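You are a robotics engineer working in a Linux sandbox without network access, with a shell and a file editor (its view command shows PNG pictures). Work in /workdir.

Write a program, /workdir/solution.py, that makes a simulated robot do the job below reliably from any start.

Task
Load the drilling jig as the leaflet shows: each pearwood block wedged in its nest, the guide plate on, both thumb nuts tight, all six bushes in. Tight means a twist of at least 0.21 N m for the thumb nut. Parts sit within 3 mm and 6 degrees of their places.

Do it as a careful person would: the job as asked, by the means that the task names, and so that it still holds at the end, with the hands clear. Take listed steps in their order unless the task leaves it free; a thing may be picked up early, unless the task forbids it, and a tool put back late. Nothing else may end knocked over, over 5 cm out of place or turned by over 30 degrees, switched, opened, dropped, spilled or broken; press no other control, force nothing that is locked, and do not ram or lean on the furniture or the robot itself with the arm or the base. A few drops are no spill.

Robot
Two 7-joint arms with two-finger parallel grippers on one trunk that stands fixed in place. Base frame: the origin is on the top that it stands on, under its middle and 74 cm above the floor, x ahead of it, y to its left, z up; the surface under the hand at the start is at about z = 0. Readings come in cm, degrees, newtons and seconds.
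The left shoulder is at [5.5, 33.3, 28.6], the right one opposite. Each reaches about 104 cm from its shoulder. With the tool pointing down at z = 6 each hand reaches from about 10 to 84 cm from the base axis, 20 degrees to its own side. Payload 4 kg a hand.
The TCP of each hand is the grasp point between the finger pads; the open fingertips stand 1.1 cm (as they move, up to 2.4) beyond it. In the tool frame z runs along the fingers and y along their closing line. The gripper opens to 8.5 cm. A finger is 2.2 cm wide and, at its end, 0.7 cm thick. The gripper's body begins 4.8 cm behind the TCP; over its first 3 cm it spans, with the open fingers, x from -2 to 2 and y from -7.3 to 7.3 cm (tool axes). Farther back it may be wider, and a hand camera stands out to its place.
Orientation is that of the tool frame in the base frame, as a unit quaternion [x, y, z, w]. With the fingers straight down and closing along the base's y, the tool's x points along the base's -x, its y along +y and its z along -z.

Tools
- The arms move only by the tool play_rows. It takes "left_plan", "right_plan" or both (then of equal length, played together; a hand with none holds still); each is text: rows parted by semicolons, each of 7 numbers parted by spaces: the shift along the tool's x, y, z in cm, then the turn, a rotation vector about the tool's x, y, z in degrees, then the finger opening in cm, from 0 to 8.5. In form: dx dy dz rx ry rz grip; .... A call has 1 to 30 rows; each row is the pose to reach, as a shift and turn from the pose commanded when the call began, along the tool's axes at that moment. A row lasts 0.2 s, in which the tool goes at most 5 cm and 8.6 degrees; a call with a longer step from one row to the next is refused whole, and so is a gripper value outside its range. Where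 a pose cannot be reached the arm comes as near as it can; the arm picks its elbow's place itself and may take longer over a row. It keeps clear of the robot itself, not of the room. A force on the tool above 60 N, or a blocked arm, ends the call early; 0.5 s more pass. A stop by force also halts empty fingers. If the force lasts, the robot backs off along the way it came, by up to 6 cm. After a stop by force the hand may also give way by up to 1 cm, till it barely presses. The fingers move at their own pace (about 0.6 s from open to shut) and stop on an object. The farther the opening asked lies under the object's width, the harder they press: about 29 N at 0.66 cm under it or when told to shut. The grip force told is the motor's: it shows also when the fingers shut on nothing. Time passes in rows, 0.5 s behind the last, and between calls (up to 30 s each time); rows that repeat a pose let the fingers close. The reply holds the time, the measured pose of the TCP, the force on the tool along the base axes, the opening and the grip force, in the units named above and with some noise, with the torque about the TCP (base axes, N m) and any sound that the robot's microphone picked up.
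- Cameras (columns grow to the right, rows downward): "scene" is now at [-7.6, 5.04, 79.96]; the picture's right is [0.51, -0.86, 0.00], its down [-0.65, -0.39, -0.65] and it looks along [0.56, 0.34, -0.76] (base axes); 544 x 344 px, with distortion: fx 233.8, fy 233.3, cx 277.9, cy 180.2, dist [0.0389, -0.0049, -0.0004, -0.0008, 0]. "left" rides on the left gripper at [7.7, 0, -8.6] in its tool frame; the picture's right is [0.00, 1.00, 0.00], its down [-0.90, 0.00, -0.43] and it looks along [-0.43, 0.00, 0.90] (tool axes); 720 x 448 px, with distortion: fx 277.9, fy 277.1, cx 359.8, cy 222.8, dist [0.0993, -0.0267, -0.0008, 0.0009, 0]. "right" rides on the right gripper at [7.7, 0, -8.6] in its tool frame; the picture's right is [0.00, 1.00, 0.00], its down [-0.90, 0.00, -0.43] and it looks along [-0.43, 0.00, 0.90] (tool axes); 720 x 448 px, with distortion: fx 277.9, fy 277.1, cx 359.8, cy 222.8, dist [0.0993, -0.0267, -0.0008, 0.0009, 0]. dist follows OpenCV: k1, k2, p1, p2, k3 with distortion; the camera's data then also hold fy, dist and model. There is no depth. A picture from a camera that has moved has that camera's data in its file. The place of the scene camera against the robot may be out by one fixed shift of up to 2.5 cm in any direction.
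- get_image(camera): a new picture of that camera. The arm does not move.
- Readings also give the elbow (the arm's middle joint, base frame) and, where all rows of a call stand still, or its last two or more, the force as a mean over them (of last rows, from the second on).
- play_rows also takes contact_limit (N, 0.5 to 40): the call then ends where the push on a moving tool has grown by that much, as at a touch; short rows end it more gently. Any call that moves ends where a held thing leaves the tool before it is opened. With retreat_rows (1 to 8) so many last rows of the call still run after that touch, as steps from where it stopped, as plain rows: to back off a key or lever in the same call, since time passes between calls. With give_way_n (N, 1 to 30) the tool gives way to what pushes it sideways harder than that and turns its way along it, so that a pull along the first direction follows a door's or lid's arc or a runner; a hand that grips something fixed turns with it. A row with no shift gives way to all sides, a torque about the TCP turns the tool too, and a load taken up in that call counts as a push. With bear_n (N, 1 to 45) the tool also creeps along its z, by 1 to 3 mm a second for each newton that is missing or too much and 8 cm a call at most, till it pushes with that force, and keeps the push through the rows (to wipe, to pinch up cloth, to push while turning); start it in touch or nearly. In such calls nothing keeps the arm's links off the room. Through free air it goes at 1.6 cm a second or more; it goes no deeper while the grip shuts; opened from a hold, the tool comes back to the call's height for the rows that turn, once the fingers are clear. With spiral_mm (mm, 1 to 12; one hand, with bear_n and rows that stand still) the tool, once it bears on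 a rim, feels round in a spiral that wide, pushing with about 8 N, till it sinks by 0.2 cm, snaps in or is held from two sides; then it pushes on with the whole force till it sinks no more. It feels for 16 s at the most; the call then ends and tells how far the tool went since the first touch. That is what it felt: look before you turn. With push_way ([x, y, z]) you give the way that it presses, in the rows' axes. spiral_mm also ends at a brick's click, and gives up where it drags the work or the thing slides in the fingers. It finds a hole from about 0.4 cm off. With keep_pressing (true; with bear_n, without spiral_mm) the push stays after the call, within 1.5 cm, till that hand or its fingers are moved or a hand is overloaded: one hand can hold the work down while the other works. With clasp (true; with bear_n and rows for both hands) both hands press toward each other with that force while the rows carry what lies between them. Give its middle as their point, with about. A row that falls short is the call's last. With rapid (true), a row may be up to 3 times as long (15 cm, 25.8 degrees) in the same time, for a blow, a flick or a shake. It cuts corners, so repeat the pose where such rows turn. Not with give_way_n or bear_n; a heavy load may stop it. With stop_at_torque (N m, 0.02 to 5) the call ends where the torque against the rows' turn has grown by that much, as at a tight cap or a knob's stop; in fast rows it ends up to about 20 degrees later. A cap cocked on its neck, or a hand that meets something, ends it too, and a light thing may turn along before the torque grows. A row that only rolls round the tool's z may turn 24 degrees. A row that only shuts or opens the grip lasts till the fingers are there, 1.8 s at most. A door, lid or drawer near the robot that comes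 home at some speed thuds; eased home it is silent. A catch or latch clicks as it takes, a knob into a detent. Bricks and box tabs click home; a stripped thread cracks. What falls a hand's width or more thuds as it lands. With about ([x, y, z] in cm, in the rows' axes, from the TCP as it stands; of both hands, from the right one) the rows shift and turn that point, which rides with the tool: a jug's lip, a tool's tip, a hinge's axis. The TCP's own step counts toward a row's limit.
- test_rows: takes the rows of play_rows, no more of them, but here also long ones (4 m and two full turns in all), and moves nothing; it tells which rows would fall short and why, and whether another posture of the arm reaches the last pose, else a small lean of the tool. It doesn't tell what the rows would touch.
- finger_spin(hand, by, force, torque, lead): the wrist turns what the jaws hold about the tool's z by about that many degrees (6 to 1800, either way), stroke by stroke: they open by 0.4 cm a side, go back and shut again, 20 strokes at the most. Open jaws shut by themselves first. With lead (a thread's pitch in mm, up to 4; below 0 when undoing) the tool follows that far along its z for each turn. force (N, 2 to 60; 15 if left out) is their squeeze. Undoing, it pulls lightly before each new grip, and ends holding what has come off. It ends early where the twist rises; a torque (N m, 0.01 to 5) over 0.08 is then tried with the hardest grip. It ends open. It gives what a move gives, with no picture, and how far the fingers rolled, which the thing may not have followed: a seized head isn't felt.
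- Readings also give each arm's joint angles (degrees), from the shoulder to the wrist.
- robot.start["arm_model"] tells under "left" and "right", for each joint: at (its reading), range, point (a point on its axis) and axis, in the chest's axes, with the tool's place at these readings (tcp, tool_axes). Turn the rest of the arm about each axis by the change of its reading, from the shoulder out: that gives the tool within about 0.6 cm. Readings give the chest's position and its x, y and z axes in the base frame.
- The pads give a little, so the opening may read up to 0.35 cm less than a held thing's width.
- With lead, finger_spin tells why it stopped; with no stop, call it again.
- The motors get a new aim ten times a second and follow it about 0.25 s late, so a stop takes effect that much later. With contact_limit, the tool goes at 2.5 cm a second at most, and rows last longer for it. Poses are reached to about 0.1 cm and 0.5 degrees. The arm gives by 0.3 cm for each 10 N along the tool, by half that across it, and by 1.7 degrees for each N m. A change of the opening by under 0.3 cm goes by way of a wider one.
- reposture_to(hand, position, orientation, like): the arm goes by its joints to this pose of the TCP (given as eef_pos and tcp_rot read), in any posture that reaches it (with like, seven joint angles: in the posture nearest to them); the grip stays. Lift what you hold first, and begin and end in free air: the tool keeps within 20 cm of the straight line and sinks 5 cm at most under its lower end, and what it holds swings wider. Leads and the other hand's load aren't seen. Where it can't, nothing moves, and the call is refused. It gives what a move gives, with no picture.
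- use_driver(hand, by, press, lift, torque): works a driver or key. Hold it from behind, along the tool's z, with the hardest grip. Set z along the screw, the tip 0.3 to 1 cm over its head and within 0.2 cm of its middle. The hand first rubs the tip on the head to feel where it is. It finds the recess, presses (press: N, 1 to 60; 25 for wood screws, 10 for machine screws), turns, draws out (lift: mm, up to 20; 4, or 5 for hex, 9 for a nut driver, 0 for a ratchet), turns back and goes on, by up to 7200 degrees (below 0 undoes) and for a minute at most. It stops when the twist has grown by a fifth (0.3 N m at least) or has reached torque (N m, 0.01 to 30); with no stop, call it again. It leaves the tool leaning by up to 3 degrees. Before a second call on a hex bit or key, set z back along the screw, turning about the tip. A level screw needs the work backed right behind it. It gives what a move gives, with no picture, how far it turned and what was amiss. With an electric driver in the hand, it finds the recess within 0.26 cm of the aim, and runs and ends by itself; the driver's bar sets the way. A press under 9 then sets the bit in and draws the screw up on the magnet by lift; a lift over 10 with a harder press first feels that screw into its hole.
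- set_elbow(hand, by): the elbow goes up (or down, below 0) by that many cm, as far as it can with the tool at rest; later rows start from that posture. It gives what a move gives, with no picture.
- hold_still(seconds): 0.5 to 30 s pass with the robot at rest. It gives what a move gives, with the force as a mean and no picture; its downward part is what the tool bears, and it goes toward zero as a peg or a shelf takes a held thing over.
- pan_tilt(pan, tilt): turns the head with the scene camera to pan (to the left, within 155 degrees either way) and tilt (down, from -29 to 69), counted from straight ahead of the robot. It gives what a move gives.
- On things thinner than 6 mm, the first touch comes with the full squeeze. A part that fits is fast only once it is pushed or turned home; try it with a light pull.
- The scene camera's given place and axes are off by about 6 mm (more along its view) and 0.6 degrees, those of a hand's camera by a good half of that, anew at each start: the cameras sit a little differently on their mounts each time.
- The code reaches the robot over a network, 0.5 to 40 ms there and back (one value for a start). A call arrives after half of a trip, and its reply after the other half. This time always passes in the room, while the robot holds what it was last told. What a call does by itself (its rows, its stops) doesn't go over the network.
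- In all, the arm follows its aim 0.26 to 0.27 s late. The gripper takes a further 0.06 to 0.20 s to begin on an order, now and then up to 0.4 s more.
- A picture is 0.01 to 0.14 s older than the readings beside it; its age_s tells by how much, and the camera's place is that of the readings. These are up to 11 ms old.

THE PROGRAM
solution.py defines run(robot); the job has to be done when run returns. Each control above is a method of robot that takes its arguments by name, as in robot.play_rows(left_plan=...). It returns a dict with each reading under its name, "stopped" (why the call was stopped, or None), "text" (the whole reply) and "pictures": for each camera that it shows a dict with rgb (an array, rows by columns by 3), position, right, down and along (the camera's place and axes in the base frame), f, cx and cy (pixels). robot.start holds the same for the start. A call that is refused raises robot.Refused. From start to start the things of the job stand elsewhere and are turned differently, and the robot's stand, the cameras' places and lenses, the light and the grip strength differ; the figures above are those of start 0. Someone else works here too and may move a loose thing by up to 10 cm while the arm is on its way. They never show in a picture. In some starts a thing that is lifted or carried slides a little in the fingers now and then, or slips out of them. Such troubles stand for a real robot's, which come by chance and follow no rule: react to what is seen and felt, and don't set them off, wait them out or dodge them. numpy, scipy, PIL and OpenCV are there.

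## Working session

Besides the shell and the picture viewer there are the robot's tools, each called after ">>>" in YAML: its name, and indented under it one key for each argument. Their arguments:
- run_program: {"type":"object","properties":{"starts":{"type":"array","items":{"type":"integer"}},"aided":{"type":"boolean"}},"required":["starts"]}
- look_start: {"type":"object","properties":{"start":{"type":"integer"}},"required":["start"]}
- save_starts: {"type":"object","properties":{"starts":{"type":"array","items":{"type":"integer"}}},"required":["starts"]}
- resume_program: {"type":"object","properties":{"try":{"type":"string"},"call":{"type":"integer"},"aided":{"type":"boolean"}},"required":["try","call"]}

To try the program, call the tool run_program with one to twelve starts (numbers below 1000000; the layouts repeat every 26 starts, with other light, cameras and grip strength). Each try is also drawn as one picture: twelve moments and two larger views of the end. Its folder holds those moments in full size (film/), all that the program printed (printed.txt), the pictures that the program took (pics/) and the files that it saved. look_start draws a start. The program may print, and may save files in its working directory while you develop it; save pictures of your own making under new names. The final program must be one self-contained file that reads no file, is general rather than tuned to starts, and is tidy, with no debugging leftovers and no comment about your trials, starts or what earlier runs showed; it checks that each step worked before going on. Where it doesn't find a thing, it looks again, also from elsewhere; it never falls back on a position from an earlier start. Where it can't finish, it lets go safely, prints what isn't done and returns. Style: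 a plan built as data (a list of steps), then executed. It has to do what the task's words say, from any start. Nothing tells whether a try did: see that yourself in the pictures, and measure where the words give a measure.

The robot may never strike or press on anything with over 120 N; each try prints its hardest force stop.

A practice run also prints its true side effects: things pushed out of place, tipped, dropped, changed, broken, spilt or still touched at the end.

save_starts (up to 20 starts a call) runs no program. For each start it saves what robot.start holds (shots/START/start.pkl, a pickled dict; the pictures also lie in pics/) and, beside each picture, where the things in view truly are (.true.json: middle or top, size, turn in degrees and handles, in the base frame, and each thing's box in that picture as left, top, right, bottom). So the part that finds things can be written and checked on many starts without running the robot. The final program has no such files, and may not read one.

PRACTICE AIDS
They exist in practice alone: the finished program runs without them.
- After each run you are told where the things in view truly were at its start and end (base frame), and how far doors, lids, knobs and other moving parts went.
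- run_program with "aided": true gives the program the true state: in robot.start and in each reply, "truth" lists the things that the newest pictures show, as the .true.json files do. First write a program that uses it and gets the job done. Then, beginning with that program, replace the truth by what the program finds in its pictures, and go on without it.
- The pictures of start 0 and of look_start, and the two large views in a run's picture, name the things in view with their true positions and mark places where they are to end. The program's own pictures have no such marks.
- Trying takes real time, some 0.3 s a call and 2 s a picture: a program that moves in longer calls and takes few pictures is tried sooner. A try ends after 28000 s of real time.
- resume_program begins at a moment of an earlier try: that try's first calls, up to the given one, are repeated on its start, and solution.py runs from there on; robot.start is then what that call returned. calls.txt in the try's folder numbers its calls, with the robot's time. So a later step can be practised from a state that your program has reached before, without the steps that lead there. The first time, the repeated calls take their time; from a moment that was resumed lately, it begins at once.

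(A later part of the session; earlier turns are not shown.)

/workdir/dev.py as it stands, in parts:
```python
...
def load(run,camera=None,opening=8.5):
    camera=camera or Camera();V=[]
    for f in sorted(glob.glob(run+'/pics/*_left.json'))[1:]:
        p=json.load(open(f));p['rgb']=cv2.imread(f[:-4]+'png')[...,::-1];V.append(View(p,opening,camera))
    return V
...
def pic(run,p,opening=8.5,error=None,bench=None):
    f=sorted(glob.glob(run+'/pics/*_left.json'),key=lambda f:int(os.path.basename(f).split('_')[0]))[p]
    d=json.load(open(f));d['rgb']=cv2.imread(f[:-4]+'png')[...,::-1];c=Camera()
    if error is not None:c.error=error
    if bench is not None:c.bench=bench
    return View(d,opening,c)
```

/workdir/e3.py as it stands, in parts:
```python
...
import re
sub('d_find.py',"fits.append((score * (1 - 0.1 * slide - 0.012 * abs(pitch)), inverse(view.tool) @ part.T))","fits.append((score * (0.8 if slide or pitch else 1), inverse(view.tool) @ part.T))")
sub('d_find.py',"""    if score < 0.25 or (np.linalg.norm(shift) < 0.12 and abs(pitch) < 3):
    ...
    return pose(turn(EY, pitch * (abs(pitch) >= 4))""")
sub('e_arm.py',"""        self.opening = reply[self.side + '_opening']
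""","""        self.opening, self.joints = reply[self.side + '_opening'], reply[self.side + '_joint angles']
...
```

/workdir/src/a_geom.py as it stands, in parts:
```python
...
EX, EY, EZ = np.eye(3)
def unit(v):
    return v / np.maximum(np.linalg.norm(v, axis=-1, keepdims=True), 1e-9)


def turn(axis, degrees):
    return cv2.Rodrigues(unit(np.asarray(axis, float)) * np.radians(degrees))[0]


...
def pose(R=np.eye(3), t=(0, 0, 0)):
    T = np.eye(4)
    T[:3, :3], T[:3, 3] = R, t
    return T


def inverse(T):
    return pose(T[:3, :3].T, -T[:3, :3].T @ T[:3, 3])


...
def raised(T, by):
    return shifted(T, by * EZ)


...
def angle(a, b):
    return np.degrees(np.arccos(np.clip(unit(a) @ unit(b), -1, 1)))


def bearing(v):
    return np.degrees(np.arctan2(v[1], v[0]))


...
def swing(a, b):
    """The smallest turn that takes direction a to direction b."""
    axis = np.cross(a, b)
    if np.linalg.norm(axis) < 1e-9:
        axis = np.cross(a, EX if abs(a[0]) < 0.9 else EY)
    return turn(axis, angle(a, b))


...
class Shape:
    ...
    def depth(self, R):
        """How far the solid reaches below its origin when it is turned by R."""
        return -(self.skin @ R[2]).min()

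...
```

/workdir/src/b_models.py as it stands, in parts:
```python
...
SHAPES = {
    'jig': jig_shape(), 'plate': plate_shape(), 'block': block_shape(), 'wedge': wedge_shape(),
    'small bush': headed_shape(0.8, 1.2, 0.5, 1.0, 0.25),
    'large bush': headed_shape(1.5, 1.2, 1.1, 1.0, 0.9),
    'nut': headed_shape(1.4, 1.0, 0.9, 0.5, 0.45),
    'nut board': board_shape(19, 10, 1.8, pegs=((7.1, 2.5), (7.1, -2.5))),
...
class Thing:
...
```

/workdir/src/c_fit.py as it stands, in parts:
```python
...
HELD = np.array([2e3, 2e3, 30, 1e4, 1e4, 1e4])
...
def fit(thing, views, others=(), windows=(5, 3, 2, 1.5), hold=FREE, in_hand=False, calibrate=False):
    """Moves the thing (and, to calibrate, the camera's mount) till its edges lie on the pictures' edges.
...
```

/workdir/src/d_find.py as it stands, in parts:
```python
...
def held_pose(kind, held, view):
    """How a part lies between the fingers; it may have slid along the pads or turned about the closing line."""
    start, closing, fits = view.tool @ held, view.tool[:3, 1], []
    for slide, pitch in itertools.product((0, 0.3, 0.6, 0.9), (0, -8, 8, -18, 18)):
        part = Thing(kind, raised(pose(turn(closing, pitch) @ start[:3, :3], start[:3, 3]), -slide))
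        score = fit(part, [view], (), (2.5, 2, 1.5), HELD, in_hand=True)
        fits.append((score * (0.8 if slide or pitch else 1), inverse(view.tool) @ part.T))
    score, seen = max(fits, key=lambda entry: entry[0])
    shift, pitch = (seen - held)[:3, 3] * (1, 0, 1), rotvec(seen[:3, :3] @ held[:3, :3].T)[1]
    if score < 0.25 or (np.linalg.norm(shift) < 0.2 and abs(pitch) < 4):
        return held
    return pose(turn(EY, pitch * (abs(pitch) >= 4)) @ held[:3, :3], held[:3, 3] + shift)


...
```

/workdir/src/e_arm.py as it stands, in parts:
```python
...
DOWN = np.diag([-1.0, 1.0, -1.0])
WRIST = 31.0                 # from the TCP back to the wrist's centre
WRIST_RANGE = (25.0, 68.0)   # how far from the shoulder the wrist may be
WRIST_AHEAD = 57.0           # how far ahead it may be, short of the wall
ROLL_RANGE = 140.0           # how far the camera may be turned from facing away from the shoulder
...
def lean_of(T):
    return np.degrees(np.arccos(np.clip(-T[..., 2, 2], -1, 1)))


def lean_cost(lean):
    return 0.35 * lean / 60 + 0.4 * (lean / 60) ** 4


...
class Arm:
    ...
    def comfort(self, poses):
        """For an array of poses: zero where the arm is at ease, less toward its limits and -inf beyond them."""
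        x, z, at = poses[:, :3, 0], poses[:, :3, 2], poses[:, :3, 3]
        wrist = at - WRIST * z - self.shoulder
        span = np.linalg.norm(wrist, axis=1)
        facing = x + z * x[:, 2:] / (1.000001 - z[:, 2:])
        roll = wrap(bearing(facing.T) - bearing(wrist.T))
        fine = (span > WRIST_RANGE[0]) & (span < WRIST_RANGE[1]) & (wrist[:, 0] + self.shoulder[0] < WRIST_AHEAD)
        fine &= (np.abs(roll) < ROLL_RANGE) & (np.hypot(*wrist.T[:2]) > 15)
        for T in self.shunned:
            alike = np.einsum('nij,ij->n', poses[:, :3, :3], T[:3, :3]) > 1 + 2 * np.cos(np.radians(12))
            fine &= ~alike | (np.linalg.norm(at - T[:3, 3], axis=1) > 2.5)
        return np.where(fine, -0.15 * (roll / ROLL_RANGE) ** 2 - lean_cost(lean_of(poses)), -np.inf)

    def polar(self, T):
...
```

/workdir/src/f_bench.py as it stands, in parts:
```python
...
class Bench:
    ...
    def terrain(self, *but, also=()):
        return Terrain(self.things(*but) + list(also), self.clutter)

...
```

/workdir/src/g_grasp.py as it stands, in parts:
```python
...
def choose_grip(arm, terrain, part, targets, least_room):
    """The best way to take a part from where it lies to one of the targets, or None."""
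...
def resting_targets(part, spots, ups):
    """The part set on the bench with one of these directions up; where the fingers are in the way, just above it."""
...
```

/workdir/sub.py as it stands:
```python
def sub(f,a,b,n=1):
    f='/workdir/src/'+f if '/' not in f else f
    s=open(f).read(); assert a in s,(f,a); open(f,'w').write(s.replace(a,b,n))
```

>>> run_program:
  starts: [3]
  aided: true

```text
start 3: the program ran to its end; ended at 70 s after 21 calls; force stops 0; side effects: none; picture: runs/015_start3/film.png
truly, at the start (base frame, cm): pearwood block middle [36.2, 79.2, 2.3], turned 4.0 degrees; locking wedge middle [10.0, 53.1, 2.0], turned 47.0 degrees; pearwood block middle [33.2, 95.4, 1.3], turned 93.0 degrees; locking wedge middle [17.0, 83.5, 2.0], turned -12.0 degrees; pearwood block middle [6.3, 74.2, 1.3], turned 82.0 degrees; locking wedge middle [18.6, 65.1, 2.0], turned 57.0 degrees; pearwood block middle [34.5, 70.9, 2.3], turned -38.0 degrees; locking wedge middle [15.1, 51.5, 2.0], turned -64.0 degrees; guide plate middle [22.1, 46.0, 1.7], turned -90.0 degrees; small drill bush middle [39.8, 41.4, 1.1], turned -168.0 degrees; small drill bush middle [25.1, 27.1, 1.1], turned 149.0 degrees; small drill bush middle [41.6, 19.9, 1.1], turned -136.0 degrees; small drill bush middle [48.8, 26.7, 1.1], turned 38.0 degrees; large drill bush middle [13.5, 19.9, 1.1], turned 177.0 degrees; large drill bush middle [41.3, 51.0, 1.1], turned 154.0 degrees; thumb nut middle [35.1, 23.3, 2.8], turned -91.0 degrees
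truly, at the end (base frame, cm): pearwood block middle [36.2, 79.2, 2.3], turned 4.0 degrees; locking wedge middle [10.0, 53.1, 2.0], turned 47.0 degrees; pearwood block middle [33.2, 95.4, 1.3], turned 93.0 degrees; locking wedge middle [17.0, 83.5, 2.0], turned -12.0 degrees; pearwood block middle [6.3, 74.2, 1.3], turned 82.0 degrees; locking wedge middle [18.6, 65.1, 2.0], turned 57.0 degrees; pearwood block middle [34.5, 70.9, 2.3], turned -38.0 degrees; locking wedge middle [15.1, 51.5, 2.0], turned -64.0 degrees; guide plate middle [22.1, 46.0, 1.7], turned -90.0 degrees; small drill bush middle [39.8, 41.4, 1.1], turned -168.0 degrees; small drill bush middle [25.1, 27.1, 1.1], turned 149.0 degrees; small drill bush middle [41.6, 19.9, 1.1], turned -136.0 degrees; small drill bush middle [48.8, 26.7, 1.1], turned 38.0 degrees; large drill bush middle [13.5, 19.9, 1.1], turned 177.0 degrees; large drill bush middle [41.3, 51.0, 1.1], turned 154.0 degrees; thumb nut middle [35.1, 23.3, 2.8], turned -91.0 degrees
-- A
flip 4.0 [17.97, 77.45, 30.03] [-74.7, -0.5, 0.3, 122.9, 0.4, 17.7, -0.2] None
flip 6.1 [20.27, 86.19, 24.06] [-76.5, 28.7, -1.3, 140.6, 0.4, -59.3, 0.3] None
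flip 8.0 [8.37, 84.7, 23.69] [-62.6, 20.0, 15.9, 138.6, -26.7, -38.0, 29.8] None
flip 11.4 [5.67, 71.09, 24.05] [-43.1, 1.2, 32.6, 127.1, -146.2, -35.2, 155.6] None
flip 13.9 [13.75, 61.87, 20.12] [-100.2, 8.7, -28.2, 120.1, -174.9, -52.4, 173.8] None
arc 16.4 [23.05, 62.61, 25.96] [-105.9, 14.4, -55.5, 106.1, -167.3, -66.1, 166.0] None
rep 28.4 [23.0, 62.46, 25.96] [-57.7, 7.4, 3.1, 107.8, -0.7, 64.6, 1.0] None
-- B
flip 30.8 [18.03, 77.28, 30.15] [-63.8, -1.1, 10.6, 123.2, 2.8, 18.1, -2.9] None
flip 32.9 [20.26, 86.37, 23.98] [-82.5, 29.1, -9.0, 140.0, -2.0, -58.7, 4.7] None
flip 34.8 [8.68, 84.81, 23.99] [-70.2, 19.6, 5.8, 138.2, -31.1, -40.0, 35.6] None
flip 38.0 [5.43, 70.84, 23.92] [-57.9, 1.3, 17.7, 127.0, -146.1, -35.5, 155.3] None
flip 40.4 [13.84, 62.03, 20.13] [-98.7, 8.8, -26.9, 119.9, -174.8, -52.5, 173.8] None
arc 43.0 [28.84, 73.0, 29.93] [-130.3, 3.6, -71.2, 121.6, -169.9, -17.5, 171.9] None
rep 52.5 [29.0, 72.81, 29.99] [-95.9, 0.5, -35.5, 122.1, 0.1, 17.7, 0.2] None
-- C
flip 54.1 [18.09, 77.47, 29.93] [-101.4, 0.3, -25.9, 122.8, -1.9, 16.5, 2.4] None
flip 56.8 [20.19, 86.3, 24.02] [-60.5, 29.0, 19.2, 140.9, 6.0, -58.9, -10.7] None
flip 58.5 [8.36, 84.75, 23.97] [-46.0, 21.9, 37.4, 139.0, -15.2, -34.6, 16.6] None
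flip 60.9 [5.27, 70.83, 24.0] [3.3, 25.6, 104.9, 128.2, -25.9, 33.5, 40.6] None
flip 62.6 [14.13, 61.94, 19.98] [-7.3, 24.1, 89.3, 122.4, -27.9, 60.4, 35.8] None
arc 64.6 [25.96, 67.76, 25.97] [16.8, 17.7, 96.7, 118.3, -32.5, 48.5, 36.0] None
rep 69.5 [26.05, 67.62, 25.99] [-48.8, 2.5, 12.0, 117.2, -1.4, 40.3, 1.9] None
```

```bash
cd /workdir; cat t9.py; cat t10.py; ls v/*.pkl | tr '\n' ' '; python3 - <<'E'
from dev import *
rows=[]
for run in ['013_start0','013_start12','013_start14']:
    L,H,S=pickle.load(open(f'runs/{run}/rec.pkl','rb'))
    sh=np.array([6,33,28.59])
    for n,kw,r in L:
        if n=='play_rows' and 'left_joint angles' in r:
            j=r['left_joint angles'];z=Rotation.from_quat(r['left_tcp_rot']).as_matrix()[:,2]
            w=np.array(r['left_eef_pos'])-31*z-sh;s=np.linalg.norm(w);h=np.hypot(*w[:2])
            e=np.arctan2(w[2],h)-np.arccos((31.4**2+s*s-42.1**2)/(2*31.4*s))
            out=z[:2]@w[:2]/h
            if abs(j[2])<15 and abs(j[4])<15: rows.append((np.degrees(np.arcsin(out*np.sin(e)-z[2]*np.cos(e))),j[5],s))
rows=np.array(rows);m=rows[:,1]<80;print(len(rows),np.percentile((rows[:,0]-rows[:,1])[m],[0,10,50,90,100]))
E
```

```text
from dev import *
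class FA(Arm):
    def __init__(s): s.foot=np.array([6,33,0.]);s.shoulder=s.foot+28.6*EZ;s.shunned=[]
J=Job.__new__(Job);J.arm=FA()
places=[s[2] for s in build_plan() if s[1] is Job.install]
for s in sys.argv[1:]:
    F,P,C=pickle.load(open(f'v/bench{s}.pkl','rb'));B=J.bench=Bench(J.arm.foot)
    B.fixtures=[Thing(*f) for f in F];B.parts=[Thing(*p) for p in P];B.clutter=C.astype('f4');B.jig=B.fixtures[1];print('==',s)
    for pl in places:
        part=min(B.loose(pl.kind),key=lambda p:min(angle(p.T[2,:3],u) for u in pl.ups()));t0=time.time()
        T=B.terrain(part);g=None
        for lr in (.2,.1,0):
            for i,t in enumerate(J.options(part,pl.ups(),pl)):
                g=choose_grip(J.arm,T,part,t,lr)
                if g:break
            if g:break
        if g:
            a,b=part.T@inverse(g.held),g.target@inverse(g.held)
            if i or lr<.2 or lean_of(a)>1 or s=='0' or pl.name in ("wedge 1","wedge 4"): print(pl.name,part.at.round(1),'t%.0f'%angle(part.T[:3,2],EZ),'opt',i,lr,'lean %.0f>%.0f'%(lean_of(a),lean_of(b)),'w %.1f %.1f'%(g.width,g.opening),g.held[:3,3].round(2),'face %.0f'%bearing(b[:2,0]),'room',T.room(b,[g.width,g.width+.2],.25),g.target[:3,3].round(1),'%.1fs'%(time.time()-t0))
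        else: print(pl.name,part.at.round(1),'NONE %.1fs'%(time.time()-t0))
        part.place=pl;part.T=pl.poses(B.jig)[0]
from dev import *
run=sys.argv[1];L,H,S=pickle.load(open(run+'/rec.pkl','rb'));ims=[]
sel=[int(a) for a in sys.argv[2:]]
for p,kind,h,op,err,bench in H:
    if sel and p not in sel: continue
    v=pic(run,p,op,err,bench);t=Thing(kind,v.tool@h);t0=time.time()
    s0=fit(t,[v],(),(2.5,2,1.5),HELD,in_hand=True);a=inverse(v.tool)@t.T
    n=held_pose(kind,h,v)
    print(p,kind,'%.2f'%s0,t.seen,(a-h)[:3,3].round(2),rotvec(a[:3,:3]@h[:3,:3].T).round(1),'' if n is h else ('->',(n-h)[:3,3].round(2),rotvec(n[:3,:3]@h[:3,:3].T).round(1)))
    ims.append(draw(v,[Thing(kind,v.tool@n)],k=2,in_hand=True,crop=((v.tool@h)[:3,3],150)))
tile(ims[:20],min(5,len(ims)));print(time.time()-t0)
v/bench0.pkl v/bench1.pkl v/bench11.pkl v/bench12.pkl v/bench13.pkl v/bench15.pkl v/bench19.pkl v/bench2.pkl v/bench24.pkl v/bench8.pkl 989 [-5.73591156 -0.68049601 -0.21490965  0.01802632  0.18970076]
```

```bash
cd /workdir; cat > t14.py <<'E'
from dev import *
KIND={'pearwood block':'block','locking wedge':'wedge','small drill bush':'small bush','large drill bush':'large bush','thumb nut':'nut','guide plate':'plate'}
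import collections
low=collections.defaultdict(list)
for run in sys.argv[1:]:
    L,H,S=pickle.load(open(run+'/rec.pkl','rb'));P=[r for n,k,r in L if n=='get_image']
    for p,kind,h,op,err,bench in H:
        v=pic(run,p,op,err,bench);start,closing=v.tool@h,v.tool[:3,1];fits=[]
        for slide,pitch in itertools.product((0,.3,.6,.9),(0,-8,8,-18,18)):
            part=Thing(kind,raised(pose(turn(closing,pitch)@start[:3,:3],start[:3,3]),-slide))
            fits.append((fit(part,[v],(),(2.5,2,1.5),HELD,in_hand=True),slide,pitch,part.seen,part))
        b=max(fits,key=lambda f:f[0]);tr=[t for t in P[p-1].get('truth') or [] if KIND.get(t['name'])==kind]
        t=min(tr,key=lambda t:np.linalg.norm(start[:3,3]-t['centre'])) if tr else None
        low[kind].append(round(fits[0][0],2))
        e=start[:3,3]-t['centre'] if t else np.zeros(3)
        if b[0]>1.2*fits[0][0] or np.linalg.norm(e)>.3: print(run[-7:],p,kind,'nom %.2f n%d best %.2f'%(fits[0][0],fits[0][3],b[0]),b[1:4],'lean %.0f'%lean_of(v.tool),'true err',e.round(2),'tilt %.0f/%d'%(angle(start[:3,2],EZ),t['tilt'] if t else -1))
for k,v in low.items(): print(k,np.percentile(v,[0,10,50,90]),len(v))
E
python3 t14.py runs/013_start{0,3,12,14}
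```

```text
_start0 164 small bush nom 0.38 n80 best 0.51 (0.3, 8, 80) lean 0 true err [ 0.1  -0.04 -0.01] tilt 90/90
_start0 171 small bush nom 0.38 n79 best 0.49 (0, 8, 80) lean 0 true err [ 0.08 -0.07  0.  ] tilt 90/90
_start0 178 small bush nom 0.41 n80 best 0.51 (0, 8, 80) lean 0 true err [ 0.1  -0.12  0.03] tilt 90/90
_start0 185 small bush nom 0.42 n80 best 0.52 (0, 8, 80) lean 0 true err [ 0.18 -0.13  0.01] tilt 90/90
_start0 192 small bush nom 0.30 n80 best 0.46 (0, 8, 79) lean 0 true err [ 0.11 -0.   -0.06] tilt 90/90
_start0 199 small bush nom 0.43 n80 best 0.54 (0, 8, 80) lean 0 true err [ 0.05 -0.11 -0.02] tilt 90/90
_start0 206 small bush nom 0.36 n80 best 0.51 (0, 8, 79) lean 0 true err [ 0.13 -0.08 -0.03] tilt 90/89
_start0 213 small bush nom 0.29 n80 best 0.47 (0, 8, 79) lean 0 true err [ 0.16 -0.   -0.04] tilt 90/90
_start0 220 small bush nom 0.37 n80 best 0.50 (0.3, 8, 80) lean 0 true err [ 0.13 -0.02  0.04] tilt 90/90
_start3 73 block nom 0.39 n46 best 0.66 (0, 8, 44) lean 50 true err [-0.02  0.06 -0.02] tilt 90/90
_start3 188 large bush nom 0.22 n120 best 0.38 (0.3, -8, 110) lean 0 true err [-0.27 -0.14 -0.1 ] tilt 0/25
_start3 258 large bush nom 0.26 n110 best 0.29 (0.9, -18, 93) lean 1 true err [-0.02  0.02 -0.8 ] tilt 1/0
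_start3 259 large bush nom 0.26 n110 best 0.26 (0, 0, 110) lean 0 true err [-0.06  0.02 -0.71] tilt 0/1
_start3 264 large bush nom 0.28 n115 best 0.28 (0, 0, 115) lean 1 true err [-0.18 -0.06 -1.21] tilt 1/0
_start3 265 large bush nom 0.20 n116 best 0.21 (0, -8, 107) lean 0 true err [-0.17 -0.09 -1.2 ] tilt 0/0
_start3 270 large bush nom 0.19 n111 best 0.24 (0, 18, 121) lean 0 true err [-0.22 -0.17 -1.32] tilt 0/0
_start3 271 large bush nom 0.15 n115 best 0.20 (0, 18, 123) lean 0 true err [-0.14 -0.12 -1.31] tilt 0/0
_start3 275 large bush nom 0.30 n116 best 0.30 (0, 0, 116) lean 0 true err [ 0.02  0.04 -0.73] tilt 0/0
_start3 276 large bush nom 0.28 n112 best 0.28 (0, 0, 112) lean 0 true err [ 0.05  0.1  -0.7 ] tilt 0/0
start12 86 wedge nom 0.46 n93 best 0.55 (0.6, -18, 56) lean 0 true err [-0.09  0.14  0.01] tilt 0/0
start14 167 small bush nom 0.35 n80 best 0.46 (0, 8, 80) lean 0 true err [-0.06 -0.05  0.02] tilt 90/90
start14 174 small bush nom 0.39 n80 best 0.46 (0.3, 8, 80) lean 0 true err [-0.11  0.04  0.03] tilt 90/89
start14 181 small bush nom 0.35 n80 best 0.51 (0, 8, 80) lean 0 true err [-0.1   0.    0.04] tilt 90/90
start14 188 small bush nom 0.36 n80 best 0.43 (0.3, 8, 80) lean 0 true err [-0.15  0.04 -0.03] tilt 90/90
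start14 199 small bush nom 0.37 n80 best 0.47 (0, 8, 80) lean 0 true err [-0.15  0.08  0.06] tilt 90/90
start14 206 small bush nom 0.38 n80 best 0.49 (0, 8, 80) lean 0 true err [-0.19  0.06  0.  ] tilt 90/90
start14 213 small bush nom 0.37 n80 best 0.47 (0, 8, 80) lean 0 true err [-0.12 -0.01 -0.01] tilt 90/90
start14 220 small bush nom 0.38 n80 best 0.47 (0, 8, 80) lean 0 true err [-0.2   0.02 -0.05] tilt 90/90
block [0.39  0.578 0.67  0.783] 20
wedge [0.46  0.508 0.64  0.752] 19
plate [0.57  0.579 0.61  0.669] 4
nut [0.54  0.581 0.61  0.659] 12
small bush [0.29  0.35  0.39  0.544] 33
large bush [0.15  0.208 0.49  0.536] 25
```

```bash
cd /workdir; python3 - <<'E'
from sub import sub
sub('e_arm.py',"""WRIST = 31.0                 # from the TCP back to the wrist's centre
""","""UPPER_ARM, FOREARM = 42.1, 31.4
WRIST = 31.0                 # from the TCP back to the wrist's centre
""")
sub('e_arm.py',"""        return np.where(fine, -0.15 * (roll / ROLL_RANGE) ** 2 - lean_cost(lean_of(poses)), -np.inf)
""","""        slope = np.arcsin(wrist[:, 2] / span) - np.arccos(np.clip((FOREARM ** 2 + span ** 2 - UPPER_ARM ** 2) / (2 * FOREARM * span), -1, 1))
        bend = (z[:, :2] * unit(wrist[:, :2])).sum(1) * np.sin(slope) - z[:, 2] * np.cos(slope)
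        strain = 0.15 * (roll / ROLL_RANGE) ** 2 + np.clip(0.15 - bend, 0, 0.3) + lean_cost(lean_of(poses))
        return np.where(fine, -strain, -np.inf)
""")
sub('d_find.py',"fits.append((score * (0.8 if slide or pitch else 1), inverse(view.tool) @ part.T))","fits.append((score * (0.55 if pitch else 0.8 if slide else 1), inverse(view.tool) @ part.T))")
sub('d_find.py',"    if score < 0.25 or (np.linalg","    if score < 0.22 or (np.linalg")
E
cat > t15.py <<'E'
from dev import *
class FA(Arm):
    def __init__(s): s.foot=np.array([6,33,0.]);s.shoulder=s.foot+28.6*EZ;s.shunned=[]
arm=FA();B=Bench(arm.foot);ter=B.terrain()
for kind,up in (('small bush',EY),('large bush',EY),('nut',EY),('wedge',EX),('wedge',EY)):
  for r in (33,45,56):
    out=[]
    for yaw in range(0,181,30):
        R=swing(up,EZ);R=turn(EZ,45+yaw-bearing(R[:,2]))@R
        part=Thing(kind,pose(R,arm.foot+r*turn(EZ,45)[:,0]+SHAPES[kind].depth(R)*EZ))
        g=choose_grip(arm,ter,part,resting_targets(part,[arm.foot+45*turn(EZ,20)[:,0]],[EZ]),.2)
        if g:
            a,b=part.T@inverse(g.held),g.target@inverse(g.held);out.append('%d:%.0f%s>%.0f'%(yaw,lean_of(a),'T' if a[2,0]>0 else 'B',lean_of(b)))
        else: out.append('%d:-'%yaw)
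    print(kind,up,r,' '.join(out))
E
python3 t15.py
```

```text
small bush [0. 1. 0.] 33 0:40B>50 30:40B>50 60:40B>50 90:40B>50 120:50T>40 150:- 180:-
small bush [0. 1. 0.] 45 0:40B>50 30:40B>50 60:40B>50 90:40B>50 120:40B>50 150:50T>40 180:-
small bush [0. 1. 0.] 56 0:- 30:- 60:30B>60 90:40B>50 120:50T>40 150:50T>40 180:50T>40
large bush [0. 1. 0.] 33 0:40B>50 30:40B>50 60:40B>50 90:40B>50 120:50T>40 150:- 180:-
large bush [0. 1. 0.] 45 0:40B>50 30:40B>50 60:40B>50 90:40B>50 120:50T>40 150:50T>40 180:-
large bush [0. 1. 0.] 56 0:- 30:- 60:30B>60 90:40B>50 120:50T>40 150:50T>40 180:50T>40
nut [0. 1. 0.] 33 0:40B>50 30:40B>50 60:40B>50 90:40B>50 120:40B>50 150:- 180:-
nut [0. 1. 0.] 45 0:40B>50 30:40B>50 60:40B>50 90:40B>50 120:40B>50 150:50T>40 180:-
nut [0. 1. 0.] 56 0:- 30:- 60:30B>60 90:40B>50 120:40B>50 150:30B>60 180:50T>40
wedge [1. 0. 0.] 33 0:40B>50 30:40B>50 60:40B>50 90:40B>50 120:50T>40 150:- 180:-
wedge [1. 0. 0.] 45 0:40B>50 30:40B>50 60:40B>50 90:40B>50 120:40T>50 150:40T>50 180:-
wedge [1. 0. 0.] 56 0:- 30:- 60:30B>60 90:40B>50 120:40T>50 150:40T>50 180:40T>50
wedge [0. 1. 0.] 33 0:40B>50 30:40B>50 60:40B>50 90:40B>50 120:50B>40 150:- 180:-
wedge [0. 1. 0.] 45 0:40B>50 30:40B>50 60:40B>50 90:40B>50 120:40T>50 150:40T>50 180:30T>60
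wedge [0. 1. 0.] 56 0:- 30:- 60:30B>60 90:40B>50 120:40T>50 150:40T>50 180:40T>50
```

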